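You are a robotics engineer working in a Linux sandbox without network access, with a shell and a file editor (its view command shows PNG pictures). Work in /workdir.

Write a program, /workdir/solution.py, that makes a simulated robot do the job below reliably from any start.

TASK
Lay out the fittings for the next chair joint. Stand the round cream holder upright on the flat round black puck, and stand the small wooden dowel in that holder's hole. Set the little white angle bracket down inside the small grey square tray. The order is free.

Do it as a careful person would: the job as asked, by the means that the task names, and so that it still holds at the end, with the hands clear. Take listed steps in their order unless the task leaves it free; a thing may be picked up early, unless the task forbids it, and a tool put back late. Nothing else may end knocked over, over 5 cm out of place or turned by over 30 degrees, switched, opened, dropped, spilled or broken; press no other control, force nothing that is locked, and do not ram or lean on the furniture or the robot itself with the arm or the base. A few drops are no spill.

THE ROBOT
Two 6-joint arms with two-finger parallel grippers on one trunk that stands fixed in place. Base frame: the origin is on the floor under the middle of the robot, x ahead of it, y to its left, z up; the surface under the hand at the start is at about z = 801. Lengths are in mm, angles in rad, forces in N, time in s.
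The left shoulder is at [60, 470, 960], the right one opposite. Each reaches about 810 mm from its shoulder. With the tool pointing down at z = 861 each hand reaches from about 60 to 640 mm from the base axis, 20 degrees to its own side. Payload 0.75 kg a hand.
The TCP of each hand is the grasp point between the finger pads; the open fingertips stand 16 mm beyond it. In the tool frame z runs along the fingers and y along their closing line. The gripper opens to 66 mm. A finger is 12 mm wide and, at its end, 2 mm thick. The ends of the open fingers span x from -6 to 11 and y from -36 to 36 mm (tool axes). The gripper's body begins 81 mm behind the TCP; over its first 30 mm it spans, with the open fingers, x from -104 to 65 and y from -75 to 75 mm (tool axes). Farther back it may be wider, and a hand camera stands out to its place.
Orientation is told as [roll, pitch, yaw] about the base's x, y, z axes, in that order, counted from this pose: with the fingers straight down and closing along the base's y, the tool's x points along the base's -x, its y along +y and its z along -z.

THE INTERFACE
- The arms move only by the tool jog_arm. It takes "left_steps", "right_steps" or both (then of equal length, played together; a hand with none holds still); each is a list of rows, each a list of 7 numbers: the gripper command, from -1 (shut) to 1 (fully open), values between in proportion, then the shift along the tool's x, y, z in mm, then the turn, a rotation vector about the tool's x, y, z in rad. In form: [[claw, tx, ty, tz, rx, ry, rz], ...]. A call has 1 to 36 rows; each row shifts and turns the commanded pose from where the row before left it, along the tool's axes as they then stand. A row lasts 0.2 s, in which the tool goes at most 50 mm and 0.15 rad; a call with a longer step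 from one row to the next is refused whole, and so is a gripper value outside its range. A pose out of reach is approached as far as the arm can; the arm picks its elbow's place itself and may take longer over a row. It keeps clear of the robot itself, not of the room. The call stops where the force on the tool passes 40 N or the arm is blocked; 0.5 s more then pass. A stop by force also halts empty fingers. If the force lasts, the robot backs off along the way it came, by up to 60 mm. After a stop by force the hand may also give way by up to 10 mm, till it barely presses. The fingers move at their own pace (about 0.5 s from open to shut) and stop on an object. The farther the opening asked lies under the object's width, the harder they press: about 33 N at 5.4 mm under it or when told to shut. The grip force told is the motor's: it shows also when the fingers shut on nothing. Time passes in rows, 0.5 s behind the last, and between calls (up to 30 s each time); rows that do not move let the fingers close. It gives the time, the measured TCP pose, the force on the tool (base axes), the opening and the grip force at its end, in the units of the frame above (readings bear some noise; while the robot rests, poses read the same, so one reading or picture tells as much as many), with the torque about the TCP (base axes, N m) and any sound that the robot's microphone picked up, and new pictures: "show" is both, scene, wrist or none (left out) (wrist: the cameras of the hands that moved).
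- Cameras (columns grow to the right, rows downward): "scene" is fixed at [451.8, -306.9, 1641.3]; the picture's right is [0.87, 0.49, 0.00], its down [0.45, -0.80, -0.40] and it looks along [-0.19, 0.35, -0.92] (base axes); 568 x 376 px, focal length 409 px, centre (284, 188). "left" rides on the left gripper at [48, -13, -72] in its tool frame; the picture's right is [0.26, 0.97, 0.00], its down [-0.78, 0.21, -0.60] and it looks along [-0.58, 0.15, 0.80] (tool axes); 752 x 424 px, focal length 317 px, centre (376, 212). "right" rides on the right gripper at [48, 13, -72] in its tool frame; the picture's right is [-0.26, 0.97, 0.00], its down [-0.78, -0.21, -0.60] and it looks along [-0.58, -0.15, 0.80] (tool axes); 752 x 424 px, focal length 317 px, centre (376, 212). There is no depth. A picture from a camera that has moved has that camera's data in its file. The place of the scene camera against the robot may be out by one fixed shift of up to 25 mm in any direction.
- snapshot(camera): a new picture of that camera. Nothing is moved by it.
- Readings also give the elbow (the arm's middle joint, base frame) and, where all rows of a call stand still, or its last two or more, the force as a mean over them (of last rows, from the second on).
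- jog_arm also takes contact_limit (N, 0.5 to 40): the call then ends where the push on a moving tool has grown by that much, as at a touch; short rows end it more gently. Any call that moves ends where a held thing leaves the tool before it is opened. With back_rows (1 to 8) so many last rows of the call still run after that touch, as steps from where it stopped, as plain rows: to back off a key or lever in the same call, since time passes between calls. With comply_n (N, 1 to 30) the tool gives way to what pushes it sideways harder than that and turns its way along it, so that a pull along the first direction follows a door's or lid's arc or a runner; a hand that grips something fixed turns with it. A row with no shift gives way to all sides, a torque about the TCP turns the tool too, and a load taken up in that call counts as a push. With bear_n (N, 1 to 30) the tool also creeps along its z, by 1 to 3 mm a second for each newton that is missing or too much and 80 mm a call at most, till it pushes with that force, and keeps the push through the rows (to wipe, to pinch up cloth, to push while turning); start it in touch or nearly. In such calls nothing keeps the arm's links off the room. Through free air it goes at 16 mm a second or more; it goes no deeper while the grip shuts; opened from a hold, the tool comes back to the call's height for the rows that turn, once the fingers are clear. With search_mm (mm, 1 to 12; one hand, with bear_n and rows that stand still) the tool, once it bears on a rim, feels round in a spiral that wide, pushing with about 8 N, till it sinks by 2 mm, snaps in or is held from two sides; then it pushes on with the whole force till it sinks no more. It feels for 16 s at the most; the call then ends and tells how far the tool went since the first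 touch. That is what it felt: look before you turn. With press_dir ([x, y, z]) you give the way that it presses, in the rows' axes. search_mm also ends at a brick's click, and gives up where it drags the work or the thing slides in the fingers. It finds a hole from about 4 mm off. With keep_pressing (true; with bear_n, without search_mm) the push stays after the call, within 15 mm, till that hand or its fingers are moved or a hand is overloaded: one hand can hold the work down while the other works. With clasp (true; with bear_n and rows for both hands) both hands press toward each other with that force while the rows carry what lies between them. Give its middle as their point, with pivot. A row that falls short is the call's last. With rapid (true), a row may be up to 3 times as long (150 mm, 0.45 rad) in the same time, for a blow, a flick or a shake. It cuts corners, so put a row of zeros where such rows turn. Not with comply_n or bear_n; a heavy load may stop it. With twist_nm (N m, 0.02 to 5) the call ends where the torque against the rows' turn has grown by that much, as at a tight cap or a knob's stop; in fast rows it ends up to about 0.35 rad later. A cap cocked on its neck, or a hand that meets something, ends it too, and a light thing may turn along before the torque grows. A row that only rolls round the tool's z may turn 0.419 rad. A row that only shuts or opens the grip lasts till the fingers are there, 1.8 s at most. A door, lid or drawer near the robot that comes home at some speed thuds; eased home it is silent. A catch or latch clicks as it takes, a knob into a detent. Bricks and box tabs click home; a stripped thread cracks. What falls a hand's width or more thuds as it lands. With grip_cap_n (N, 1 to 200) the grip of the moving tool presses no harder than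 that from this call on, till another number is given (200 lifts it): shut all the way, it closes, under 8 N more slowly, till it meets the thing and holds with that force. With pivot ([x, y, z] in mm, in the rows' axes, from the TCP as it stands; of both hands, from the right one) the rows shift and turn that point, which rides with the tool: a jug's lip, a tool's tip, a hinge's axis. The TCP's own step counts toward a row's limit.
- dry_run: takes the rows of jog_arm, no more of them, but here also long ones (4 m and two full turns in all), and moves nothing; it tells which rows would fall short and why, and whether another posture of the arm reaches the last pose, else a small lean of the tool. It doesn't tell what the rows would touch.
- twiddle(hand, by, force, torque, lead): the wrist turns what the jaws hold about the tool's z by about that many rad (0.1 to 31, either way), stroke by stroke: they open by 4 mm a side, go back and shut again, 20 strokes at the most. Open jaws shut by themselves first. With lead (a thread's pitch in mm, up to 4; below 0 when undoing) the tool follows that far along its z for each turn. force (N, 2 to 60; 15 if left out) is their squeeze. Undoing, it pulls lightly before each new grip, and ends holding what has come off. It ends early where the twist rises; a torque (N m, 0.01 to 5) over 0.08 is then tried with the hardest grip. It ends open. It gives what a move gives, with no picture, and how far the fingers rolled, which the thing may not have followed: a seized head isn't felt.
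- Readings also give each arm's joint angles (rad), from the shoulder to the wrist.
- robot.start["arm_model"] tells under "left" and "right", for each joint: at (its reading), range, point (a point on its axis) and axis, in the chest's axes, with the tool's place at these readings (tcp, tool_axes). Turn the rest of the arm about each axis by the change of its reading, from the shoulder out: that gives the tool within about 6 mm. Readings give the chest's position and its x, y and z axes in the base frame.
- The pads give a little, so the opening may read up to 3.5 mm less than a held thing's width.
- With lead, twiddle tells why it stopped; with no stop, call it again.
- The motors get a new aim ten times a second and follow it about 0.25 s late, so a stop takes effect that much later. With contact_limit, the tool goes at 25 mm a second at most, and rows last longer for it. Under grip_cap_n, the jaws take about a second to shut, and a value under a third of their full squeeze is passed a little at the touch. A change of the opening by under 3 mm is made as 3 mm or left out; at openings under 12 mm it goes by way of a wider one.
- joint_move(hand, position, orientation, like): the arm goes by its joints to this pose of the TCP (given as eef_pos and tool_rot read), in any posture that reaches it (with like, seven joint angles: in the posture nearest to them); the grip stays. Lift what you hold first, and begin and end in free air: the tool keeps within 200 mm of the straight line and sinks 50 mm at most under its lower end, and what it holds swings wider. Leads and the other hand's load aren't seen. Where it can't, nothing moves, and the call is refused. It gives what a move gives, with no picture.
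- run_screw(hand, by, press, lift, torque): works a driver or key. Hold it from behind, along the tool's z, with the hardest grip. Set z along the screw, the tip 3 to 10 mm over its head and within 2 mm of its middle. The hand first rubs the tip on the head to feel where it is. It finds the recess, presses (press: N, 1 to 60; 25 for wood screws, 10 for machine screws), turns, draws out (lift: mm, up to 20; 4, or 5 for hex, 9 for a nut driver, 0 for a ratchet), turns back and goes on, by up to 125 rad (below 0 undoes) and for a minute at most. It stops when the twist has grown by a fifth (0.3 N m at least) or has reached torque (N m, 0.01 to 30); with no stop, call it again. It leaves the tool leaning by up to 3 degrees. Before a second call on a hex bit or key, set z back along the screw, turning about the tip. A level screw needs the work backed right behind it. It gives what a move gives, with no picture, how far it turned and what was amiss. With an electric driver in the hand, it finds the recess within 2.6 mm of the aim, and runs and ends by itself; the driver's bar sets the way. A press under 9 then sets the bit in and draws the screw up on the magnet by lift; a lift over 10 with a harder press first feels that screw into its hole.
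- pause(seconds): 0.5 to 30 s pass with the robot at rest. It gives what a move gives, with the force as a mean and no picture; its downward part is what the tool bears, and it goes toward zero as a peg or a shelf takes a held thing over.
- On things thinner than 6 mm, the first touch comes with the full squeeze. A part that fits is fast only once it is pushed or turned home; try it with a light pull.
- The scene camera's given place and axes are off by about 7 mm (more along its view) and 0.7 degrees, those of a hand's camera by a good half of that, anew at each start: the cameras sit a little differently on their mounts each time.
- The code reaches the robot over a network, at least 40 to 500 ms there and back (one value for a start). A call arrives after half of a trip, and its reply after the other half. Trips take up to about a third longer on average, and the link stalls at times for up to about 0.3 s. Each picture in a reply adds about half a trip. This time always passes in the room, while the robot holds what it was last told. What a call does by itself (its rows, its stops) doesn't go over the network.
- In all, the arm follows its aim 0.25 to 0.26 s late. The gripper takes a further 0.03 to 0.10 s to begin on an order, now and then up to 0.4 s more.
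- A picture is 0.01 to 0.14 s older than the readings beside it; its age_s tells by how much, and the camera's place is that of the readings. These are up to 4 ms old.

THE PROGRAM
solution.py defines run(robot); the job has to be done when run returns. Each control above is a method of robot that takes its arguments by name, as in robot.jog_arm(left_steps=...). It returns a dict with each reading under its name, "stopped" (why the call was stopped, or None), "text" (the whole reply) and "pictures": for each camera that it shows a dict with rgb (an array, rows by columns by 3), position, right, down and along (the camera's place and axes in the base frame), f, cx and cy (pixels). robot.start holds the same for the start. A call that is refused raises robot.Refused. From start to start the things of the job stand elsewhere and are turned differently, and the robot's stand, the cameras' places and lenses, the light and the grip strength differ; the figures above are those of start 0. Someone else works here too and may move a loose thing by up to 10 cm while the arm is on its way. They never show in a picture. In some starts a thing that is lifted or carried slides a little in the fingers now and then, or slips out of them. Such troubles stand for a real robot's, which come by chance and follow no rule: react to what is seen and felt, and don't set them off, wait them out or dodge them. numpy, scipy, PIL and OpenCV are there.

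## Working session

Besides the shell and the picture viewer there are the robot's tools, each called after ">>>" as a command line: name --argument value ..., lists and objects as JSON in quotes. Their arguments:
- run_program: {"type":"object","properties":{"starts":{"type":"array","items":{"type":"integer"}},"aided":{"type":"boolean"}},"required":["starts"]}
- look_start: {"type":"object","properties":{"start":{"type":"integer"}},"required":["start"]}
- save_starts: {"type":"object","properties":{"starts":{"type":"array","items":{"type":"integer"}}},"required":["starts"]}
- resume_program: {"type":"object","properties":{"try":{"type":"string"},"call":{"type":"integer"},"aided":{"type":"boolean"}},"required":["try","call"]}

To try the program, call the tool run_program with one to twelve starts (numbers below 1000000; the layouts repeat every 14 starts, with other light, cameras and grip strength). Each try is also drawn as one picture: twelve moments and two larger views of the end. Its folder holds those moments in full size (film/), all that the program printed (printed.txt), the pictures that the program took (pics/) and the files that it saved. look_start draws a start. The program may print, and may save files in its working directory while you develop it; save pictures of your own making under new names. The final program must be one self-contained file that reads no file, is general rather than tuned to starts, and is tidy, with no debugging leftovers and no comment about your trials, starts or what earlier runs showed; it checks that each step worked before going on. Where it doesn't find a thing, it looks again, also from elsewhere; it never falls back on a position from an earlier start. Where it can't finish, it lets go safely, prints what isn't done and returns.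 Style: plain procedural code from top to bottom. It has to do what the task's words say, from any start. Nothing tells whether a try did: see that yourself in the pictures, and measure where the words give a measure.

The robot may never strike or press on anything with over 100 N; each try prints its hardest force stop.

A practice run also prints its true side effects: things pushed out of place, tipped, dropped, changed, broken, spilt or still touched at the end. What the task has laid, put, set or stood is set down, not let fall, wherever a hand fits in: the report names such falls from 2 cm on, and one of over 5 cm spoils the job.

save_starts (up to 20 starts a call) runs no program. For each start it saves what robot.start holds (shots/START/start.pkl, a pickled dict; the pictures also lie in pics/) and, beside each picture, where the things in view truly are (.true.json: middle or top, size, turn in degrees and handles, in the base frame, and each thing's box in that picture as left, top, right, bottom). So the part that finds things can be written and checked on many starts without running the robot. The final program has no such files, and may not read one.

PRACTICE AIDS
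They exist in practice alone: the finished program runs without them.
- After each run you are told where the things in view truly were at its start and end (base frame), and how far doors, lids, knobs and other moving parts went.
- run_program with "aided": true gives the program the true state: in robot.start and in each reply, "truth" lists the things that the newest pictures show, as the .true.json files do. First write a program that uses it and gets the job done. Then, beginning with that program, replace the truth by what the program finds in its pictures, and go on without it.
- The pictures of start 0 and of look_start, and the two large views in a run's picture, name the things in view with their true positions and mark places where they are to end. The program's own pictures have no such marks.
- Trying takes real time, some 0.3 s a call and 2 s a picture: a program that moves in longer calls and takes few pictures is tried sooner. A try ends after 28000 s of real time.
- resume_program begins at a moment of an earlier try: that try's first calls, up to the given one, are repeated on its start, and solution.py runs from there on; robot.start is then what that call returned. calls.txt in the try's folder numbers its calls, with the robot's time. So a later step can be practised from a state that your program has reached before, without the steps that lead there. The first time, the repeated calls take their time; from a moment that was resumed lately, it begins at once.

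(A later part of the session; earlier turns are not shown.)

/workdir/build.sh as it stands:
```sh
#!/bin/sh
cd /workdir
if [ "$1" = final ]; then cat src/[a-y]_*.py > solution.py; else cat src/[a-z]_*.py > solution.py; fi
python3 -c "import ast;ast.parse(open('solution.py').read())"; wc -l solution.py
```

>>> run_program --starts '[212,213,214,215,216,217,218,219,220,221,222,223]' --aided true

```text
start 212: the program ran to its end; ended at 429 s after 250 calls; force stops 0; side effects: none; picture: runs/037_start212/film.png
truly, at the start (base frame, mm): dowel holder 1 middle [399.0, -82.0, 819.0], turned 19.0 degrees; locating puck middle [528.0, -36.0, 808.0], turned -91.0 degrees; wooden dowel middle [430.0, 100.0, 805.0], turned -90.0 degrees; hole of dowel holder 1 top [399.0, -82.0, 815.0], turned 19.0 degrees; seat bracket middle [381.0, -310.0, 812.0], turned -87.0 degrees; bracket nest top [481.0, -134.0, 806.0], turned -115.0 degrees; bracket tray middle [481.0, -134.0, 809.0], turned -115.0 degrees
truly, at the end (base frame, mm): dowel holder 1 middle [530.0, -35.0, 833.0], turned 53.0 degrees; locating puck middle [528.0, -36.0, 808.0], turned -91.0 degrees; wooden dowel middle [530.0, -34.0, 849.0], turned 75.0 degrees; hole of dowel holder 1 top [530.0, -35.0, 829.0], turned 53.0 degrees; seat bracket middle [481.0, -134.0, 817.0], turned -25.0 degrees; bracket nest top [481.0, -134.0, 806.0], turned -115.0 degrees
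#250 calls 250 cpu 68

start 213: the program ran to its end; ended at 457 s after 243 calls; force stops 0; side effects: none; picture: runs/037_start213/film.png
truly, at the start (base frame, mm): dowel holder 1 middle [309.0, 88.0, 819.0], turned 79.0 degrees; locating puck middle [623.0, -37.0, 808.0], turned -105.0 degrees; wooden dowel middle [380.0, 150.0, 805.0], turned -90.0 degrees; hole of dowel holder 1 top [309.0, 88.0, 815.0], turned 79.0 degrees; seat bracket middle [224.0, -194.0, 812.0], turned -95.0 degrees; bracket nest top [407.0, -49.0, 806.0], turned -68.0 degrees; bracket tray middle [407.0, -49.0, 809.0], turned -68.0 degrees
truly, at the end (base frame, mm): dowel holder 1 middle [624.0, -38.0, 833.0], turned 21.0 degrees; locating puck middle [623.0, -37.0, 808.0], turned -105.0 degrees; wooden dowel middle [624.0, -37.0, 849.0], turned 88.0 degrees; hole of dowel holder 1 top [624.0, -38.0, 829.0], turned 21.0 degrees; seat bracket middle [407.0, -47.0, 817.0], turned -67.0 degrees; bracket nest top [407.0, -48.0, 806.0], turned -68.0 degrees
#243 calls 243 cpu 75

start 214: the program ran to its end; ended at 455 s after 229 calls; force stops 0; side effects: none; picture: runs/037_start214/film.png
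truly, at the start (base frame, mm): dowel holder 1 middle [390.0, 73.0, 819.0], turned 82.0 degrees; locating puck middle [586.0, 1.0, 808.0], turned -32.0 degrees; wooden dowel middle [430.0, 150.0, 805.0], turned -90.0 degrees; hole of dowel holder 1 top [390.0, 73.0, 815.0], turned 82.0 degrees; seat bracket middle [504.0, -198.0, 812.0], turned -146.0 degrees; bracket nest top [439.0, -18.0, 806.0], turned -62.0 degrees; bracket tray middle [439.0, -18.0, 809.0], turned -62.0 degrees
truly, at the end (base frame, mm): dowel holder 1 middle [588.0, 0.0, 833.0], turned 21.0 degrees; locating puck middle [586.0, 1.0, 808.0], turned -32.0 degrees; wooden dowel middle [588.0, 0.0, 849.0], turned -20.0 degrees; hole of dowel holder 1 top [588.0, 0.0, 829.0], turned 21.0 degrees; seat bracket middle [439.0, -18.0, 817.0], turned -61.0 degrees; bracket nest top [439.0, -18.0, 806.0], turned -62.0 degrees
#229 calls 229 cpu 66

start 215: the program ran to its end; ended at 478 s after 240 calls; force stops 0; side effects: none; picture: runs/037_start215/film.png
truly, at the start (base frame, mm): dowel holder 1 middle [364.0, 55.0, 819.0], turned 27.0 degrees; locating puck middle [613.0, 81.0, 808.0], turned -166.0 degrees; wooden dowel middle [380.0, 150.0, 805.0], turned -90.0 degrees; hole of dowel holder 1 top [364.0, 55.0, 815.0], turned 27.0 degrees; seat bracket middle [339.0, -168.0, 812.0], turned -24.0 degrees; bracket nest top [400.0, -55.0, 806.0], turned -23.0 degrees; bracket tray middle [400.0, -55.0, 809.0], turned -23.0 degrees
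truly, at the end (base frame, mm): dowel holder 1 middle [615.0, 80.0, 833.0], turned -13.0 degrees; locating puck middle [613.0, 81.0, 808.0], turned -166.0 degrees; wooden dowel middle [615.0, 80.0, 849.0], turned 11.0 degrees; hole of dowel holder 1 top [615.0, 80.0, 829.0], turned -13.0 degrees; seat bracket middle [403.0, -54.0, 817.0], turned -22.0 degrees; bracket nest top [400.0, -55.0, 806.0], turned -22.0 degrees
#240 calls 240 cpu 76

start 216: the program ran to its end; ended at 486 s after 234 calls; force stops 0; side effects: none; picture: runs/037_start216/film.png
truly, at the start (base frame, mm): dowel holder 1 middle [415.0, -61.0, 819.0], turned 33.0 degrees; locating puck middle [514.0, -29.0, 808.0], turned 17.0 degrees; wooden dowel middle [380.0, 150.0, 805.0], turned -90.0 degrees; hole of dowel holder 1 top [415.0, -61.0, 815.0], turned 33.0 degrees; seat bracket middle [340.0, -90.0, 812.0], turned -76.0 degrees; bracket nest top [444.0, -199.0, 806.0], turned 156.0 degrees; bracket tray middle [444.0, -199.0, 809.0], turned 156.0 degrees
truly, at the end (base frame, mm): dowel holder 1 middle [515.0, -28.0, 833.0], turned 79.0 degrees; locating puck middle [514.0, -29.0, 808.0], turned 19.0 degrees; wooden dowel middle [515.0, -29.0, 849.0], turned 37.0 degrees; hole of dowel holder 1 top [515.0, -28.0, 829.0], turned 79.0 degrees; seat bracket middle [444.0, -201.0, 817.0], turned -114.0 degrees; bracket nest top [445.0, -199.0, 806.0], turned 156.0 degrees
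#234 calls 234 cpu 68

start 217: the program ran to its end; ended at 434 s after 228 calls; force stops 0; side effects: none; picture: runs/037_start217/film.png
truly, at the start (base frame, mm): dowel holder 1 middle [445.0, 120.0, 819.0], turned 10.0 degrees; locating puck middle [519.0, 22.0, 808.0], turned 103.0 degrees; wooden dowel middle [380.0, 150.0, 805.0], turned -90.0 degrees; hole of dowel holder 1 top [445.0, 120.0, 815.0], turned 10.0 degrees; seat bracket middle [357.0, -186.0, 812.0], turned -109.0 degrees; bracket nest top [417.0, -141.0, 806.0], turned 126.0 degrees; bracket tray middle [417.0, -141.0, 809.0], turned 126.0 degrees
truly, at the end (base frame, mm): dowel holder 1 middle [519.0, 21.0, 833.0], turned -95.0 degrees; locating puck middle [519.0, 22.0, 808.0], turned 103.0 degrees; wooden dowel middle [519.0, 21.0, 849.0], turned -8.0 degrees; hole of dowel holder 1 top [519.0, 21.0, 829.0], turned -95.0 degrees; seat bracket middle [418.0, -141.0, 817.0], turned -144.0 degrees; bracket nest top [417.0, -141.0, 806.0], turned 126.0 degrees; bracket tray middle [417.0, -141.0, 809.0], turned 126.0 degrees
#228 calls 228 cpu 73

start 218: the program ran to its end; ended at 441 s after 218 calls; force stops 0; side effects: none; picture: runs/037_start218/film.png
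truly, at the start (base frame, mm): dowel holder 1 middle [421.0, 15.0, 819.0], turned -4.0 degrees; locating puck middle [588.0, -57.0, 808.0], turned 24.0 degrees; wooden dowel middle [380.0, 150.0, 805.0], turned -90.0 degrees; hole of dowel holder 1 top [421.0, 15.0, 815.0], turned -4.0 degrees; seat bracket middle [347.0, -75.0, 812.0], turned -44.0 degrees; bracket nest top [439.0, -231.0, 806.0], turned 140.0 degrees; bracket tray middle [439.0, -231.0, 809.0], turned 140.0 degrees
truly, at the end (base frame, mm): dowel holder 1 middle [588.0, -57.0, 833.0], turned 4.0 degrees; locating puck middle [588.0, -57.0, 808.0], turned 24.0 degrees; wooden dowel middle [588.0, -57.0, 849.0], turned -19.0 degrees; hole of dowel holder 1 top [588.0, -57.0, 829.0], turned 4.0 degrees; seat bracket middle [441.0, -231.0, 817.0], turned -130.0 degrees; bracket nest top [439.0, -230.0, 806.0], turned 140.0 degrees; bracket tray middle [439.0, -230.0, 809.0], turned 140.0 degrees
#218 calls 218 cpu 67

start 219: the program ran to its end; ended at 487 s after 242 calls; force stops 0; side effects: none; picture: runs/037_start219/film.png
truly, at the start (base frame, mm): dowel holder 1 middle [354.0, 109.0, 819.0], turned 70.0 degrees; locating puck middle [555.0, 0.0, 808.0], turned 73.0 degrees; wooden dowel middle [430.0, 100.0, 805.0], turned -90.0 degrees; hole of dowel holder 1 top [354.0, 109.0, 815.0], turned 70.0 degrees; seat bracket middle [361.0, -187.0, 812.0], turned -39.0 degrees; bracket nest top [492.0, -124.0, 806.0], turned 94.0 degrees; bracket tray middle [492.0, -124.0, 809.0], turned 94.0 degrees; taped riser block middle [602.0, 512.0, 881.0], turned -90.0 degrees
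truly, at the end (base frame, mm): dowel holder 1 middle [555.0, 0.0, 833.0], turned 34.0 degrees; locating puck middle [555.0, 0.0, 808.0], turned 74.0 degrees; wooden dowel middle [555.0, 0.0, 849.0], turned 44.0 degrees; hole of dowel holder 1 top [555.0, 0.0, 829.0], turned 34.0 degrees; seat bracket middle [492.0, -124.0, 817.0], turned -85.0 degrees; bracket nest top [492.0, -124.0, 806.0], turned 94.0 degrees
#242 calls 242 cpu 70

start 220: the program ran to its end; ended at 530 s after 248 calls; force stops 0; side effects: none; picture: runs/037_start220/film.png
truly, at the start (base frame, mm): dowel holder 1 middle [301.0, 13.0, 819.0], turned 85.0 degrees; locating puck middle [632.0, 30.0, 808.0], turned -34.0 degrees; wooden dowel middle [380.0, 100.0, 805.0], turned -90.0 degrees; hole of dowel holder 1 top [301.0, 13.0, 815.0], turned 85.0 degrees; seat bracket middle [306.0, -198.0, 812.0], turned 72.0 degrees; bracket nest top [389.0, -259.0, 806.0], turned 84.0 degrees; bracket tray middle [389.0, -259.0, 809.0], turned 84.0 degrees
truly, at the end (base frame, mm): dowel holder 1 middle [633.0, 28.0, 833.0], turned 155.0 degrees; locating puck middle [632.0, 30.0, 808.0], turned -34.0 degrees; wooden dowel middle [633.0, 27.0, 849.0], turned 42.0 degrees; hole of dowel holder 1 top [633.0, 28.0, 829.0], turned 155.0 degrees; seat bracket middle [391.0, -260.0, 817.0], turned 84.0 degrees; bracket nest top [389.0, -259.0, 806.0], turned 84.0 degrees; bracket tray middle [389.0, -259.0, 809.0], turned 84.0 degrees
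#248 calls 248 cpu 74

start 221: the program ran to its end; ended at 462 s after 261 calls; force stops 0; side effects: none; picture: runs/037_start221/film.png
truly, at the start (base frame, mm): dowel holder 1 middle [279.0, 2.0, 819.0], turned 77.0 degrees; locating puck middle [531.0, -70.0, 808.0], turned -124.0 degrees; wooden dowel middle [380.0, 100.0, 805.0], turned -90.0 degrees; hole of dowel holder 1 top [279.0, 2.0, 815.0], turned 77.0 degrees; seat bracket middle [324.0, -216.0, 812.0], turned -2.0 degrees; bracket nest top [414.0, -89.0, 806.0], turned -86.0 degrees; bracket tray middle [414.0, -89.0, 809.0], turned -86.0 degrees
truly, at the end (base frame, mm): dowel holder 1 middle [532.0, -69.0, 833.0], turned -30.0 degrees; locating puck middle [531.0, -70.0, 808.0], turned -123.0 degrees; wooden dowel middle [532.0, -69.0, 849.0], turned -123.0 degrees; hole of dowel holder 1 top [532.0, -69.0, 829.0], turned -30.0 degrees; seat bracket middle [415.0, -88.0, 817.0], turned -86.0 degrees; bracket nest top [414.0, -88.0, 806.0], turned -86.0 degrees
#177 Starting afresh: the bracket has moved.
#261 calls 261 cpu 68

start 222: the program ran to its end; ended at 511 s after 276 calls; force stops 0; side effects: none; picture: runs/037_start222/film.png
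truly, at the start (base frame, mm): dowel holder 1 middle [330.0, 94.0, 819.0], turned -9.0 degrees; locating puck middle [621.0, -35.0, 808.0], turned -7.0 degrees; wooden dowel middle [430.0, 200.0, 805.0], turned -90.0 degrees; hole of dowel holder 1 top [330.0, 94.0, 815.0], turned -9.0 degrees; seat bracket middle [357.0, -174.0, 812.0], turned -90.0 degrees; bracket nest top [399.0, -48.0, 806.0], turned -5.0 degrees; bracket tray middle [399.0, -48.0, 809.0], turned -5.0 degrees
truly, at the end (base frame, mm): dowel holder 1 middle [620.0, -34.0, 833.0], turned -72.0 degrees; locating puck middle [620.0, -35.0, 808.0], turned -6.0 degrees; wooden dowel middle [621.0, -34.0, 849.0], turned -84.0 degrees; hole of dowel holder 1 top [620.0, -34.0, 829.0], turned -72.0 degrees; seat bracket middle [402.0, -46.0, 817.0], turned -4.0 degrees; bracket nest top [399.0, -48.0, 806.0], turned -5.0 degrees
#276 calls 276 cpu 92

start 223: the program ran to its end; ended at 447 s after 245 calls; force stops 0; side effects: none; picture: runs/037_start223/film.png
truly, at the start (base frame, mm): dowel holder 1 middle [494.0, -26.0, 819.0], turned -106.0 degrees; locating puck middle [538.0, 83.0, 808.0], turned -82.0 degrees; wooden dowel middle [430.0, 200.0, 805.0], turned -90.0 degrees; hole of dowel holder 1 top [494.0, -26.0, 815.0], turned -106.0 degrees; seat bracket middle [414.0, -86.0, 812.0], turned 43.0 degrees; bracket nest top [360.0, -23.0, 806.0], turned 154.0 degrees; bracket tray middle [360.0, -23.0, 809.0], turned 154.0 degrees
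truly, at the end (base frame, mm): dowel holder 1 middle [539.0, 81.0, 833.0], turned -134.0 degrees; locating puck middle [538.0, 83.0, 808.0], turned -81.0 degrees; wooden dowel middle [538.0, 81.0, 849.0], turned -51.0 degrees; hole of dowel holder 1 top [539.0, 81.0, 829.0], turned -134.0 degrees; seat bracket middle [362.0, -21.0, 817.0], turned 64.0 degrees; bracket nest top [360.0, -23.0, 806.0], turned 154.0 degrees; bracket tray middle [360.0, -23.0, 809.0], turned 154.0 degrees
#245 calls 245 cpu 61
```

```bash
cd /workdir && ./build.sh final && wc -l solution.py && awk 'length>120' solution.py; python -m py_compile solution.py && cp solution.py keep/v3.py; grep -n "truth\|open(\|imwrite\|debug\|pickle" solution.py; ls runs | tail -5
```

```text
1265 solution.py
1265 solution.py
037_start219
037_start220
037_start221
037_start222
037_start223
```

```bash
cd /workdir && sed -n 1,430p solution.py
```

```text
"""Stands the dowel in the holder and the holder on the puck, and sets the bracket in the tray.

Things are found by fitting their outlines to the pictures. The scene camera gives rough places,
a hand's camera guides that hand onto a thing, and the other hand watches while it is set down.
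Poses are 4 x 4 matrices in the base frame; lengths are in mm and angles in rad.
"""
from functools import cache
from itertools import cycle, islice, product
from types import SimpleNamespace

import cv2
import numpy as np
from numpy.linalg import inv, norm
from scipy.spatial import cKDTree
from scipy.spatial.transform import Rotation

DEG = np.pi / 180
UP = np.array([0.0, 0.0, 1.0])
FLAT = np.array([1.0, 1.0, 0.0])
TABLE = 801.0
BENCH = np.array([[190.0, -430.0], [790.0, 430.0]])
SIDE = {"left": 1, "right": -1}
OTHER = {"left": "right", "right": "left"}
OPEN = 66.0
ROUNDS = 18


class Trouble(Exception):
    """A step did not work; the program lets go and takes a fresh look."""


# ---------------------------------------------------------------- poses and shapes

def pose(turn=(0, 0, 0), shift=(0, 0, 0)):
    T = np.eye(4)
    T[:3, :3] = cv2.Rodrigues(np.array(turn, float))[0]
    T[:3, 3] = shift
    return T


def about_z(angle):
    return pose((0, 0, angle))


def about_y(angle):
    return pose((0, angle, 0))


def place(T):
    return T[:3, 3].copy()


def turn_of(T):
    return Rotation.from_matrix(T[:3, :3]).as_rotvec()


def heading(vector):
    return np.arctan2(vector[1], vector[0])


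def apply(T, points):
    return np.asarray(points, float) @ T[:3, :3].T + T[:3, 3]


def shifted(T, shift):
    T = T.copy()
    T[:3, 3] += shift
    return T


def turned(T, turn, pivot):
    return shifted(pose(turn) @ shifted(T, -pivot), pivot)


def between(A, B, share):
    step = inv(A) @ B
    return A @ pose(share * turn_of(step), share * place(step))


def leaning(yaw, lean):
    """The tool's orientation with its fingers leaning from straight down toward that heading."""
    return about_z(yaw) @ about_y(np.pi - lean)


def grid(xs, ys, zs):
    return np.stack(np.meshgrid(xs, ys, zs), -1).reshape(-1, 3).astype(float)


def lathe(*rings, sides=36):
    angles = np.arange(sides) * 2 * np.pi / sides
    return np.array([[r * np.cos(a), r * np.sin(a), z] for r, z in rings for a in angles])


def frame(x, y, *section):
    """Four rods with this cross-section (outward, up) along the sides of a rectangle."""
    corners = [[(sx * (x + out), sy * (y + out), z) for out, z in section]
               for sx, sy in ((1, -1), (1, 1), (-1, 1), (-1, -1))]
    return [np.array(corners[i] + corners[(i + 1) % 4]) for i in range(4)]


def thing(parts, turns, period=0.0, rough=0.2, sure=0.8, tilt=3.5, doubt=0.03):
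    """A thing made of convex parts.

    turns: the ways it can lie on the table, the usual one first, as rotation vectors in degrees
    period: the turn after which it looks the same in the usual way (0 if it is round)
    rough: how far its real outline may stray
    sure: the score from which it counts as seen
    tilt: how far a fit may tilt it
    doubt: by how much an unusual way has to score higher
    """
    points = np.vstack(parts)
    centre = (points.min(0) + points.max(0)) / 2
    rests = [pose(np.multiply(turn, DEG)) for turn in turns]
    rests = [shifted(R, UP * (points[:, 2].min() - apply(R, points)[:, 2].min()) - apply(R, centre) * FLAT)
             for R in rests]
    return SimpleNamespace(parts=parts, points=points, middle=centre, rests=rests, period=period * DEG,
                           rough=rough, sure=sure, tilt=tilt, doubt=doubt)


THINGS = {
    # The holder stands, leans on the puck's edge, lies on its flange, or lies on flange and neck.
    "holder": thing([lathe((20.6, 0), (21.25, 0.7), (21.25, 12.5), (20.6, 13.2)),
                     lathe((12.6, 13), (12.6, 33.7), (11.3, 35))],
                    [(0, 0, 0), (0, 30, 0), (0, 90, 0), (0, 111, 0)], sure=0.6, doubt=0.05),
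    "dowel": thing([lathe((3.2, 0), (4, 1), (4, 39), (3.2, 40))], [(0, 90, 0)], 180),
    # The tray's walls are as dull as the table; only its rim stands out.
    "tray": thing(frame(20.6, 22.6, (-2.8, 14), (-2.1, 15.1), (0, 16), (2.1, 15.1), (2.8, 14)),
                  [(0, 0, 0)], 180, rough=0.4, sure=0.7, tilt=0.6),
    # The bracket stands on one leg, lies on the edges of both, or lies like a tent.
    "bracket": thing([grid((-11, 11), (-10, 10), (0, 3)), grid((-11, -8), (-10, 10), (0, 22))],
                     [(0, 0, 0), (90, 0, 0), (0, 135, 0)], 360),
    "puck": thing([lathe((24, 0), (24, 14), sides=8)], [(0, 0, 0)], 45, rough=0.4, sure=0.7),
}

# For each thing to be moved: what it goes onto; the heights, over that base's foot, of its seat and of the rim
# that it has to pass; how far under the seat to aim, how far over it to let go at most, and how well to centre it;
# the score from which it counts as seen in the fingers; and whether the other hand has to watch.
JOBS = {
    "dowel": SimpleNamespace(base="holder", seat=17.0, rim=35.0, sink=0.0, spare=8.0, play=0.7, sure=0.5,
                             watched=True, words="the dowel does not stand in the holder"),
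    "holder": SimpleNamespace(base="puck", seat=14.0, rim=14.0, sink=6.0, spare=4.5, play=1.5, sure=0.5,
                              watched=True, words="the holder does not stand on the puck"),
    "bracket": SimpleNamespace(base="tray", seat=5.0, rim=16.0, sink=8.0, spare=6.0, play=1.5, sure=0.3,
                               watched=False, words="the bracket is not in the tray"),
}

# The leans of the tool (degrees, best first) from which a hand's camera shows each base well.
LEANS = {"holder": (40, 32, 48), "puck": (20, 30, 40), "tray": (0, 10, 20)}
# The places (ahead, and to its own side) that each hand looks at in turn when a thing is missing.
LOOKOUTS = list(product(SIDE, ((520, 30), (330, 60), (330, 280), (520, 260))))


def middle(kind, T):
    return apply(T, THINGS[kind].middle)


def both_fingers(part, width):
    part = part + (0, width / 2, 0)
    return [part, part * (1, -1, 1)]


def finger_tips(width):
    tip, root = grid((-1.3, 8.7), (0, 1.8), [15]), grid((-15.7, 17.3), (3.9, 18.6), [-26])
    return both_fingers(np.vstack([tip, root]), width)


def fingers(width):
    roller = apply(pose((-90 * DEG, 0, 0), (16, 0, -50)), lathe((12, 3), (12, 27.5), sides=12))
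    knuckle = np.vstack([roller, grid((-15.7, 17.3), (3, 18.6), [-26]), grid([-25], (3, 30), [-65])])
    return finger_tips(width) + both_fingers(knuckle, width)


@cache
def hand_points(width):
    """Points spread over the fingers, and over the gripper's body, its camera and the wrist."""
    tip, root = grid((-3, 9), (0, 2), [16]), grid((-18, 26), (2, 22), [-36])
    wedge = np.vstack([tip + share * (root - tip) for share in np.linspace(0, 1, 5)] + [root - (0, 0, 22)])
    body = grid(np.linspace(-104, 65, 10), np.linspace(-75, 75, 9), (-81, -111))
    camera = grid((30, 52, 70), (-32, 0, 32), (-64, -95))
    wrist = grid((-35, 0, 35), (-35, 0, 35), (-140, -170, -200, -230))
    return np.vstack(both_fingers(wedge, width)), np.vstack([body, camera, wrist])


# ---------------------------------------------------------------- seeing

def camera_pose(picture):
    T = pose(shift=picture["position"])
    u, _, v = np.linalg.svd(np.array([picture["right"], picture["down"], picture["along"]], float).T)
    T[:3, :3] = u @ v
    return T


def project(view, points):
    ahead = (points - view.T[:3, 3]) @ view.T[:3, :3]
    return view.f * ahead[..., :2] / np.maximum(ahead[..., 2:], 1) + view.centre


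def pixels_per_mm(view, point):
    return view.f / max((point - place(view.T)) @ view.T[:3, 2], 30)


def sample(image, pixels):
    flat = pixels.reshape(-1, 2).astype(np.float32)
    padded = np.resize(flat, (len(flat) // 1000 + 1, 1000, 2))
    return cv2.remap(image, padded, None, cv2.INTER_LINEAR).ravel()[:len(flat)].reshape(pixels.shape[:-1])


def on_bench(points, margin=0):
    return ((points[:, :2] > BENCH[0] - margin) & (points[:, :2] < BENCH[1] + margin)).all(1)


def altered(view, **changes):
    return SimpleNamespace(**{**vars(view), **changes})


def covered(view, parts, T, margin=3):
    """A copy of the view in which whatever lies behind these parts is left out."""
    free = view.free.copy()
    for part in parts:
        hull = cv2.convexHull(np.clip(project(view, apply(T, part)), -1e4, 1e4).round().astype(np.int32))
        cv2.fillConvexPoly(free, hull, 0)
        cv2.polylines(free, [hull], True, 0, 2 * margin)
    return altered(view, free=free)


def make_view(picture, T, tool_pose=None, width=0):
    """A picture with its camera and, for each thing, a map that is 0 on the table and 1 or more on it."""
    rgb = cv2.GaussianBlur(picture["rgb"].astype(np.float32), (0, 0), 0.8)
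    view = SimpleNamespace(T=T, f=picture["f"], centre=np.array([picture["cx"], picture["cy"]]) - 0.5,
                           free=np.pad(np.ones(np.subtract(rgb.shape[:2], 6), np.float32), 3),
                           floor=-np.inf, close=tool_pose is not None)
    if view.close:
        view = covered(view, fingers(width), tool_pose)
    rows, columns = np.nonzero(view.free[::8, ::8])
    rays = np.c_[(8 * np.c_[columns, rows] - view.centre) / view.f, np.ones(len(rows))] @ T[:3, :3].T
    table = on_bench(place(T) + rays * (T[2, 3] - TABLE) / np.maximum(-rays[:, 2:], 1e-3))
    ground = np.median(rgb[8 * rows, 8 * columns][table if table.sum() > 50 else slice(None)], 0)
    red, green, blue = np.moveaxis(rgb - ground, 2, 0)
    light = (red + green + blue) / ground.sum()
    unit = 4 + 0.16 * ground.mean()
    yellow = ((red + green) / 2 - blue) / unit
    grey = light - np.maximum(yellow - 0.8, 0) * 1.5
    # Where the picture is overexposed, cream and wood lose their colour.
    glare = np.clip((rgb[..., :2].min(2) - 205) / 20, 0, 2)
    view.maps = {"holder": np.maximum(yellow, glare), "dowel": (red - blue) / (1.8 * unit) + 0.3 * (light + glare),
                 "bracket": grey / 0.9, "tray": grey / 0.45, "puck": -light / 0.17, "fingers": -light / 0.2}
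    return view


def outline(view, parts, T, count):
    """About so many points on the silhouette of the parts, and its outward normals in the picture."""
    hulls = []
    for part in parts:
        points = apply(T, part)
        pixels = project(view, points)
        order = cv2.convexHull(pixels.astype(np.float32), returnPoints=False)[:, 0]
        sides = pixels[np.roll(order, -1)] - pixels[order]
        lengths = norm(sides, axis=1) + 1e-9
        hulls.append((points[order], pixels[order], sides[:, ::-1] * (1, -1) / lengths[:, None], lengths))
    step = sum(hull[3].sum() for hull in hulls) / count
    found = []
    for corners, _, normals, lengths in hulls:
        ends = np.cumsum(lengths)
        marks = np.arange(step / 2, ends[-1], step)
        side = np.searchsorted(ends, marks)
        rest = ((ends[side] - marks) / lengths[side])[:, None]
        points = rest * corners[side] + (1 - rest) * corners[(side + 1) % len(corners)]
        beyond = project(view, points) + normals[side] * 0.3 * step
        outer = np.all([(beyond @ n.T - (p * n).sum(1)).max(1) > 0 for _, p, n, _ in hulls], 0)
        outer &= points[:, 2] > view.floor
        found.append((points[outer], normals[side][outer]))
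    return map(np.vstack, zip(*found))


def match(view, kind, parts, T, shifts, blur, least=0.6, pull=0.0):
    """The best score (up to 1) that the outline gets at one of these shifts, and that shift.

    The score is the mean contrast across the outline, of which the share `least` has to be in sight.
    """
    points, normals = outline(view, parts, T, 60)
    across = normals * max(1.3, blur * pixels_per_mm(view, place(T)))
    pixels = project(view, points + shifts[:, None])
    contrast = sample(view.maps[kind], pixels - across) - sample(view.maps[kind], pixels + across)
    seen = sample(view.free, pixels - across) * sample(view.free, pixels + across)
    scores = (np.tanh(1.5 * contrast) * seen).sum(1) / np.maximum(seen.sum(1), least * len(points) + 1)
    best = np.argmax(scores - pull * norm(shifts, axis=1))
    return scores[best], shifts[best]


def snap(view, kind, parts, T, reach, least):
    """The shift, within reach, that lays the outline on the picture: first coarsely, then finely."""
    shift, coarse = np.zeros(3), max(reach / 7, 1.5)
    for span, step in ((reach, coarse), (coarse, coarse / 3)):
        across = np.arange(-round(span / step), round(span / step) + 1) * step
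        shifts = grid(across, across, 1.5 * across) @ view.T[:3, :3].T
        score, more = match(view, kind, parts, shifted(T, shift), shifts, 1.3 * step, least, pull=0.004)
        shift += more
    return score, shift


def edge_misfit(view, kind, parts, T, span):
    """Outline points, how far the picture's edge lies from each, how that changes with a shift, and weights."""
    points, normals = outline(view, parts, T, 160)
    pixels = project(view, points)
    scale = pixels_per_mm(view, place(T))
    span = max(1.5, span * scale)
    offsets = np.arange(-span - 1, span + 1.01, 0.5)
    probes = pixels[:, None] + offsets[:, None] * normals[:, None]
    profile = sample(view.maps[kind], probes)
    fall, offsets = profile[:, :-2] - profile[:, 2:], offsets[1:-1]
    peak = 1 + np.argmax((fall * np.exp(-0.5 * (offsets / span) ** 2))[:, 1:-1], 1)
    before, top, after = (fall[np.arange(len(peak)), peak + k] for k in (-1, 0, 1))
    misfit = offsets[peak] + np.clip((after - before) / np.maximum(2 * top - before - after, 1e-6), -2, 2) / 4
    weight = np.clip(top / 0.25, 0, 1) ** 2 * sample(view.free, probes).min(1)
    slope = np.stack([((project(view, points + e) - pixels) * normals).sum(1) for e in np.eye(3) * 0.1], 1)
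    return points, misfit / scale, slope * 10 / scale, weight


def unknown(T, pivot, shift, turn, axes=None):
    """A pose to be fitted, with how far it may well be off (mm, degrees) along and about the given axes."""
    axes = np.kron(np.eye(2), np.eye(3) if axes is None else axes[:3, :3])
    spread = np.r_[np.broadcast_to(shift, 3), np.broadcast_to(turn, 3) * DEG]
    return SimpleNamespace(T=T, start=T, pivot=pivot, change=np.zeros(6),
                           stiffness=axes @ np.diag(spread ** -2.0) @ axes.T)


def sighting(view, kind, body, reach, least=0.6, camera=None, parts=None):
    """A thing's outline in one view; body and camera are the unknown poses that it depends on."""
    return SimpleNamespace(view=view, kind=kind, body=body, reach=reach, least=least, camera=camera, score=0.0,
                           parts=parts or THINGS[kind].parts, rough=0.2 if parts else THINGS[kind].rough)


def fit(sightings, unknowns):
    """Moves the unknown poses until the outlines lie on the edges in the pictures, and scores each sighting."""
    size = 6 * len(unknowns)
    slot = {id(u): slice(6 * i, 6 * i + 6) for i, u in enumerate(unknowns)}
    for stage, span in enumerate((2.0, 2.0, 1.5, 1.5, 1.5, 1.0, 1.0, 1.0, 0.7, 0.7)):
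        normal, pull = np.zeros((size, size)), np.zeros(size)
        for u in unknowns:
            normal[slot[id(u)], slot[id(u)]] = u.stiffness
            pull[slot[id(u)]] = -u.stiffness @ u.change
        for s in sightings:
            shift = np.zeros(3)
            if stage == 0:
                s.score, shift = snap(s.view, s.kind, s.parts, s.body.T, s.reach, s.least)
            if s.score < 0.35:
                continue
            points, misfit, slope, weight = edge_misfit(s.view, s.kind, s.parts, shifted(s.body.T, shift),
                                                        span + s.rough)
            pixel = 1 / pixels_per_mm(s.view, place(s.body.T))
            noise = np.hypot(s.rough, 0.5 * pixel)
            weight = weight / (1 + (misfit / (noise + 0.3 * span)) ** 2) / (2 * noise) ** 2
            rows = np.zeros((len(points), size))
            for u, sign in ((s.body, 1), (s.camera, -1)):
                if u:
                    rows[:, slot[id(u)]] = sign * np.c_[slope, np.cross(points - u.pivot, slope)]
            # Glare and blur make a whole outline look a little fatter or thinner; that tells nothing.
            weights = np.diag(weight) - np.outer(weight, weight) / (weight.sum() + pixel ** -2)
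            normal += rows.T @ weights @ rows
            pull += rows.T @ weights @ (misfit + slope @ shift)
        step = np.linalg.solve(normal, pull)
        for u in unknowns:
            u.change += step[slot[id(u)]]
            u.T = shifted(turned(u.start, u.change[3:], u.pivot), u.change[:3])
        for s in sightings:
            if s.camera:
                s.view.T = s.camera.T
    for s in sightings:
        s.score = match(s.view, s.kind, s.parts, s.body.T, np.zeros((1, 3)), 0.7 + s.rough, s.least)[0]


def refine(view, kind, T, reach, least=0.6, tilt=np.inf):
    """Fits a thing that stands near this pose: its score, its pose, and by how much it seems tilted."""
    loose, tilt = 1 if view.close else 0.01, min(tilt, THINGS[kind].tilt)
    body = unknown(T, middle(kind, T), (6, 6, 6 * loose), (tilt * loose, tilt * loose, 12))
    seen = sighting(view, kind, body, reach, least)
    fit([seen], [body])
    return SimpleNamespace(score=seen.score, T=body.T, tilt=body.change[3:] * FLAT)


def candidates(view, kind, way, spots):
    """Scores the thing, lying in this way and turned every way, at the spots where the picture has its colour."""
    item = THINGS[kind]
    width = 2 * int(5 * min(pixels_per_mm(view, spots.mean(0)), 3)) + 1
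    colour = cv2.dilate(cv2.blur(view.maps[kind], (3, 3)) * view.free, np.ones((width, width)))
    spots = spots[sample(colour, project(view, spots + apply(item.rests[way], item.parts[0].mean(0)))) > 0.7]
    cells, cell_of = np.unique(spots[:, :2] // 50, axis=0, return_inverse=True)
    found = []
    for cell in range(len(cells)):
        near = np.random.default_rng(0).permutation(spots[cell_of.ravel() == cell])[:1500]
        best = 0
        for yaw in np.arange(0, max((2 * np.pi if way else item.period) - 0.01, 0.01), 15 * DEG):
            T = shifted(about_z(yaw) @ item.rests[way], near.mean(0))
            score, shift = match(view, kind, item.parts, T, near - near.mean(0), 2.2)
            found.append((score, shifted(T, shift)))
            best = max(best, score)
            if best < 0.25 and yaw > 50 * DEG:
                break
    return [T for score, T in sorted(found, key=lambda entry: -entry[0]) if score > 0.4]


def find(view, kind, near=None, reach=50, allowance=0.0, any_way=True, floor=None):
    """The thing as this view shows it near a place, or anywhere on the bench; None if it isn't there.

    A hand's height is known only roughly, so its view is searched at several levels unless a floor is given.
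    """
    item = THINGS[kind]
    # Over the bench's near edge a hand's camera sees marks on the floor that look like things.
    low, high = BENCH + [[15 if view.close else -30], [30]] if near is None else (near[:2] - reach, near[:2] + reach)
    heights = [floor] if floor else TABLE + np.arange(-24, 41, 8) if view.close else [TABLE]
    spots = grid(np.arange(low[0], high[0], 2), np.arange(low[1], high[1], 2), heights)
    best, least = None, item.sure - allowance
    for way in range(len(item.rests) if any_way else 1):
        for T in candidates(view, kind, way, spots)[:5 if way else 10]:
            found = refine(view, kind, T, 3)
            found.way, found.score = way, found.score - item.doubt * bool(way) - 0.2 * norm(found.tilt)
            if found.score > least:
                best, least = found, found.score
    return best


def find_mount(picture, tool_pose, width):
    """Where a hand's camera really sits on the tool, judged from how it sees the fingertips."""
    mount = inv(tool_pose) @ camera_pose(picture)
    view = make_view(picture, camera_pose(picture), tool_pose, width)
    view = altered(view, T=mount, free=np.ones_like(view.free), floor=-15)
    tips = unknown(pose(), np.zeros(3), 5, 0.3)
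    fit([sighting(view, "fingers", tips, 10.5, parts=finger_tips(width))], [tips])
    return inv(tips.T) @ mount
```

>>> run_program --starts '[300,301,302,303,304,305,306,307,308,309,310,311]' --aided false

```text
start 300: the program ran to its end; ended at 485 s after 259 calls; force stops 0; side effects: none; picture: runs/038_start300/film.png
truly, at the start (base frame, mm): dowel holder 1 middle [415.0, -61.0, 819.0], turned 33.0 degrees; locating puck middle [514.0, -29.0, 808.0], turned 17.0 degrees; wooden dowel middle [380.0, 150.0, 805.0], turned -90.0 degrees; hole of dowel holder 1 top [415.0, -61.0, 815.0], turned 33.0 degrees; seat bracket middle [340.0, -90.0, 812.0], turned -76.0 degrees; bracket nest top [444.0, -199.0, 806.0], turned 156.0 degrees; bracket tray middle [444.0, -199.0, 809.0], turned 156.0 degrees
truly, at the end (base frame, mm): dowel holder 1 middle [515.0, -29.0, 833.0], turned 48.0 degrees; locating puck middle [514.0, -29.0, 808.0], turned 18.0 degrees; wooden dowel middle [515.0, -28.0, 849.0], turned -4.0 degrees; hole of dowel holder 1 top [515.0, -29.0, 829.0], turned 48.0 degrees; seat bracket middle [445.0, -200.0, 817.0], turned -114.0 degrees; bracket nest top [444.0, -199.0, 806.0], turned 156.0 degrees

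start 301: the program ran to its end; ended at 534 s after 251 calls; force stops 0; side effects: none; picture: runs/038_start301/film.png
truly, at the start (base frame, mm): dowel holder 1 middle [445.0, 120.0, 819.0], turned 10.0 degrees; locating puck middle [519.0, 22.0, 808.0], turned 103.0 degrees; wooden dowel middle [380.0, 150.0, 805.0], turned -90.0 degrees; hole of dowel holder 1 top [445.0, 120.0, 815.0], turned 10.0 degrees; seat bracket middle [357.0, -186.0, 812.0], turned -108.0 degrees; bracket nest top [417.0, -141.0, 806.0], turned 126.0 degrees; bracket tray middle [417.0, -141.0, 809.0], turned 126.0 degrees; taped riser block middle [552.0, 562.0, 881.0], turned -90.0 degrees
truly, at the end (base frame, mm): dowel holder 1 middle [521.0, 21.0, 833.0], turned -90.0 degrees; locating puck middle [520.0, 22.0, 808.0], turned 104.0 degrees; wooden dowel middle [522.0, 21.0, 849.0], turned -39.0 degrees; hole of dowel holder 1 top [521.0, 21.0, 829.0], turned -90.0 degrees; seat bracket middle [418.0, -139.0, 817.0], turned -145.0 degrees; bracket nest top [417.0, -141.0, 806.0], turned 126.0 degrees; bracket tray middle [417.0, -141.0, 809.0], turned 126.0 degrees

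start 302: the program ran to its end; ended at 543 s after 283 calls; force stops 0; side effects: none; picture: runs/038_start302/film.png
truly, at the start (base frame, mm): dowel holder 1 middle [421.0, 15.0, 819.0], turned -4.0 degrees; locating puck middle [588.0, -57.0, 808.0], turned 24.0 degrees; wooden dowel middle [380.0, 150.0, 805.0], turned -90.0 degrees; hole of dowel holder 1 top [421.0, 15.0, 815.0], turned -4.0 degrees; seat bracket middle [347.0, -75.0, 812.0], turned -44.0 degrees; bracket nest top [439.0, -231.0, 806.0], turned 140.0 degrees; bracket tray middle [439.0, -231.0, 809.0], turned 140.0 degrees
truly, at the end (base frame, mm): dowel holder 1 middle [589.0, -56.0, 833.0], turned 4.0 degrees; locating puck middle [588.0, -57.0, 808.0], turned 24.0 degrees; wooden dowel middle [589.0, -56.0, 849.0], turned -14.0 degrees; hole of dowel holder 1 top [589.0, -56.0, 829.0], turned 4.0 degrees; seat bracket middle [440.0, -230.0, 817.0], turned -129.0 degrees; bracket nest top [440.0, -231.0, 806.0], turned 140.0 degrees; bracket tray middle [440.0, -231.0, 809.0], turned 140.0 degrees

start 303: the program ran to its end; ended at 636 s after 253 calls; force stops 0; side effects: none; picture: runs/038_start303/film.png
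truly, at the start (base frame, mm): dowel holder 1 middle [354.0, 109.0, 819.0], turned 70.0 degrees; locating puck middle [555.0, 0.0, 808.0], turned 73.0 degrees; wooden dowel middle [430.0, 100.0, 805.0], turned -90.0 degrees; hole of dowel holder 1 top [354.0, 109.0, 815.0], turned 70.0 degrees; seat bracket middle [361.0, -187.0, 812.0], turned -39.0 degrees; bracket nest top [492.0, -124.0, 806.0], turned 94.0 degrees; bracket tray middle [492.0, -124.0, 809.0], turned 94.0 degrees
truly, at the end (base frame, mm): dowel holder 1 middle [556.0, -1.0, 833.0], turned 42.0 degrees; locating puck middle [555.0, 0.0, 808.0], turned 74.0 degrees; wooden dowel middle [555.0, -1.0, 849.0], turned 44.0 degrees; hole of dowel holder 1 top [556.0, -1.0, 829.0], turned 42.0 degrees; seat bracket middle [493.0, -121.0, 817.0], turned -86.0 degrees; bracket nest top [492.0, -123.0, 806.0], turned 94.0 degrees
Starting afresh: the bracket has moved.

start 304: the program ran to its end; ended at 483 s after 244 calls; force stops 0; side effects: none; picture: runs/038_start304/film.png
truly, at the start (base frame, mm): dowel holder 1 middle [301.0, 13.0, 819.0], turned 85.0 degrees; locating puck middle [632.0, 30.0, 808.0], turned -34.0 degrees; wooden dowel middle [380.0, 100.0, 805.0], turned -90.0 degrees; hole of dowel holder 1 top [301.0, 13.0, 815.0], turned 85.0 degrees; seat bracket middle [306.0, -198.0, 812.0], turned 72.0 degrees; bracket nest top [389.0, -259.0, 806.0], turned 84.0 degrees; bracket tray middle [389.0, -259.0, 809.0], turned 84.0 degrees
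truly, at the end (base frame, mm): dowel holder 1 middle [633.0, 29.0, 833.0], turned 154.0 degrees; locating puck middle [632.0, 30.0, 808.0], turned -34.0 degrees; wooden dowel middle [634.0, 29.0, 849.0], turned 19.0 degrees; hole of dowel holder 1 top [633.0, 29.0, 829.0], turned 154.0 degrees; seat bracket middle [392.0, -259.0, 817.0], turned 84.0 degrees; bracket nest top [389.0, -259.0, 806.0], turned 84.0 degrees; bracket tray middle [389.0, -259.0, 809.0], turned 84.0 degrees

start 305: the program ran to its end; ended at 481 s after 264 calls; force stops 0; side effects: none; picture: runs/038_start305/film.png
truly, at the start (base frame, mm): dowel holder 1 middle [279.0, 2.0, 819.0], turned 77.0 degrees; locating puck middle [531.0, -70.0, 808.0], turned -124.0 degrees; wooden dowel middle [380.0, 100.0, 805.0], turned -90.0 degrees; hole of dowel holder 1 top [279.0, 2.0, 815.0], turned 77.0 degrees; seat bracket middle [324.0, -216.0, 812.0], turned -2.0 degrees; bracket nest top [414.0, -89.0, 806.0], turned -86.0 degrees; bracket tray middle [414.0, -89.0, 809.0], turned -86.0 degrees
truly, at the end (base frame, mm): dowel holder 1 middle [532.0, -69.0, 833.0], turned 41.0 degrees; locating puck middle [531.0, -70.0, 808.0], turned -124.0 degrees; wooden dowel middle [532.0, -69.0, 849.0], turned -95.0 degrees; hole of dowel holder 1 top [532.0, -69.0, 829.0], turned 41.0 degrees; seat bracket middle [417.0, -88.0, 817.0], turned 5.0 degrees; bracket nest top [414.0, -88.0, 806.0], turned -85.0 degrees

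start 306: the program ran to its end; ended at 592 s after 273 calls; force stops 0; side effects: none; picture: runs/038_start306/film.png
truly, at the start (base frame, mm): dowel holder 1 middle [330.0, 94.0, 819.0], turned -9.0 degrees; locating puck middle [621.0, -35.0, 808.0], turned -7.0 degrees; wooden dowel middle [430.0, 200.0, 805.0], turned -90.0 degrees; hole of dowel holder 1 top [330.0, 94.0, 815.0], turned -9.0 degrees; seat bracket middle [357.0, -174.0, 812.0], turned -90.0 degrees; bracket nest top [399.0, -48.0, 806.0], turned -5.0 degrees; bracket tray middle [399.0, -48.0, 809.0], turned -5.0 degrees
truly, at the end (base frame, mm): dowel holder 1 middle [623.0, -34.0, 833.0], turned -59.0 degrees; locating puck middle [621.0, -35.0, 808.0], turned -6.0 degrees; wooden dowel middle [623.0, -34.0, 849.0], turned -70.0 degrees; hole of dowel holder 1 top [623.0, -34.0, 829.0], turned -59.0 degrees; seat bracket middle [401.0, -48.0, 817.0], turned -5.0 degrees; bracket nest top [399.0, -48.0, 806.0], turned -5.0 degrees
Starting afresh: the bracket has moved.

start 307: the program ran to its end; ended at 554 s after 232 calls; force stops 0; side effects: none; picture: runs/038_start307/film.png
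truly, at the start (base frame, mm): dowel holder 1 middle [494.0, -26.0, 819.0], turned -106.0 degrees; locating puck middle [538.0, 83.0, 808.0], turned -82.0 degrees; wooden dowel middle [430.0, 200.0, 805.0], turned -90.0 degrees; hole of dowel holder 1 top [494.0, -26.0, 815.0], turned -106.0 degrees; seat bracket middle [414.0, -86.0, 812.0], turned 43.0 degrees; bracket nest top [360.0, -23.0, 806.0], turned 154.0 degrees; bracket tray middle [360.0, -23.0, 809.0], turned 154.0 degrees
truly, at the end (base frame, mm): dowel holder 1 middle [540.0, 81.0, 833.0], turned -133.0 degrees; locating puck middle [538.0, 82.0, 808.0], turned -82.0 degrees; wooden dowel middle [539.0, 81.0, 849.0], turned -36.0 degrees; hole of dowel holder 1 top [540.0, 81.0, 829.0], turned -133.0 degrees; seat bracket middle [362.0, -22.0, 817.0], turned 64.0 degrees; bracket nest top [361.0, -22.0, 806.0], turned 153.0 degrees; bracket tray middle [361.0, -22.0, 809.0], turned 153.0 degrees

start 308: the program ran to its end; ended at 690 s after 353 calls; force stops 0; side effects: none; picture: runs/038_start308/film.png
truly, at the start (base frame, mm): dowel holder 1 middle [322.0, 64.0, 819.0], turned -50.0 degrees; locating puck middle [520.0, -93.0, 808.0], turned -9.0 degrees; wooden dowel middle [380.0, 150.0, 805.0], turned -90.0 degrees; hole of dowel holder 1 top [322.0, 64.0, 815.0], turned -50.0 degrees; seat bracket middle [362.0, -256.0, 812.0], turned -108.0 degrees; bracket nest top [441.0, -238.0, 806.0], turned -15.0 degrees; bracket tray middle [441.0, -238.0, 809.0], turned -15.0 degrees
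truly, at the end (base frame, mm): dowel holder 1 middle [522.0, -93.0, 833.0], turned -73.0 degrees; locating puck middle [521.0, -93.0, 808.0], turned -9.0 degrees; wooden dowel middle [522.0, -93.0, 849.0], turned -2.0 degrees; hole of dowel holder 1 top [522.0, -93.0, 829.0], turned -73.0 degrees; seat bracket middle [442.0, -238.0, 817.0], turned 75.0 degrees; bracket nest top [441.0, -238.0, 806.0], turned -14.0 degrees
Starting afresh: the tray has moved.

start 309: the program ran to its end; ended at 577 s after 270 calls; force stops 0; side effects: none; picture: runs/038_start309/film.png
truly, at the start (base frame, mm): dowel holder 1 middle [400.0, 77.0, 819.0], turned -159.0 degrees; locating puck middle [584.0, 7.0, 808.0], turned 131.0 degrees; wooden dowel middle [380.0, 150.0, 805.0], turned -90.0 degrees; hole of dowel holder 1 top [400.0, 77.0, 815.0], turned -159.0 degrees; seat bracket middle [235.0, -171.0, 812.0], turned -83.0 degrees; bracket nest top [396.0, -74.0, 806.0], turned 20.0 degrees; bracket tray middle [396.0, -74.0, 809.0], turned 20.0 degrees
truly, at the end (base frame, mm): dowel holder 1 middle [585.0, 7.0, 833.0], turned 144.0 degrees; locating puck middle [584.0, 7.0, 808.0], turned 131.0 degrees; wooden dowel middle [585.0, 8.0, 849.0], turned 68.0 degrees; hole of dowel holder 1 top [585.0, 7.0, 829.0], turned 144.0 degrees; seat bracket middle [399.0, -73.0, 817.0], turned -70.0 degrees; bracket nest top [397.0, -74.0, 806.0], turned 21.0 degrees; bracket tray middle [397.0, -74.0, 809.0], turned 21.0 degrees

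start 310: the program ran to its end; ended at 467 s after 226 calls; force stops 0; side effects: none; picture: runs/038_start310/film.png
truly, at the start (base frame, mm): dowel holder 1 middle [399.0, -82.0, 819.0], turned 19.0 degrees; locating puck middle [528.0, -36.0, 808.0], turned -91.0 degrees; wooden dowel middle [430.0, 100.0, 805.0], turned -90.0 degrees; hole of dowel holder 1 top [399.0, -82.0, 815.0], turned 19.0 degrees; seat bracket middle [381.0, -310.0, 812.0], turned -87.0 degrees; bracket nest top [481.0, -134.0, 806.0], turned -115.0 degrees; bracket tray middle [481.0, -134.0, 809.0], turned -115.0 degrees
truly, at the end (base frame, mm): dowel holder 1 middle [530.0, -34.0, 833.0], turned 45.0 degrees; locating puck middle [529.0, -36.0, 808.0], turned -91.0 degrees; wooden dowel middle [531.0, -34.0, 849.0], turned 20.0 degrees; hole of dowel holder 1 top [530.0, -34.0, 829.0], turned 45.0 degrees; seat bracket middle [483.0, -133.0, 817.0], turned -24.0 degrees; bracket nest top [482.0, -134.0, 806.0], turned -115.0 degrees

start 311: the program ran to its end; ended at 539 s after 278 calls; force stops 0; side effects: none; picture: runs/038_start311/film.png
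truly, at the start (base frame, mm): dowel holder 1 middle [309.0, 88.0, 819.0], turned 79.0 degrees; locating puck middle [623.0, -37.0, 808.0], turned -105.0 degrees; wooden dowel middle [380.0, 150.0, 805.0], turned -90.0 degrees; hole of dowel holder 1 top [309.0, 88.0, 815.0], turned 79.0 degrees; seat bracket middle [224.0, -194.0, 812.0], turned -95.0 degrees; bracket nest top [407.0, -49.0, 806.0], turned -68.0 degrees; bracket tray middle [407.0, -49.0, 809.0], turned -68.0 degrees
truly, at the end (base frame, mm): dowel holder 1 middle [623.0, -37.0, 833.0], turned 8.0 degrees; locating puck middle [623.0, -37.0, 808.0], turned -105.0 degrees; wooden dowel middle [623.0, -36.0, 849.0], turned 73.0 degrees; hole of dowel holder 1 top [623.0, -37.0, 829.0], turned 8.0 degrees; seat bracket middle [407.0, -47.0, 817.0], turned -66.0 degrees; bracket nest top [407.0, -48.0, 806.0], turned -68.0 degrees
Starting afresh: the bracket has moved.
```

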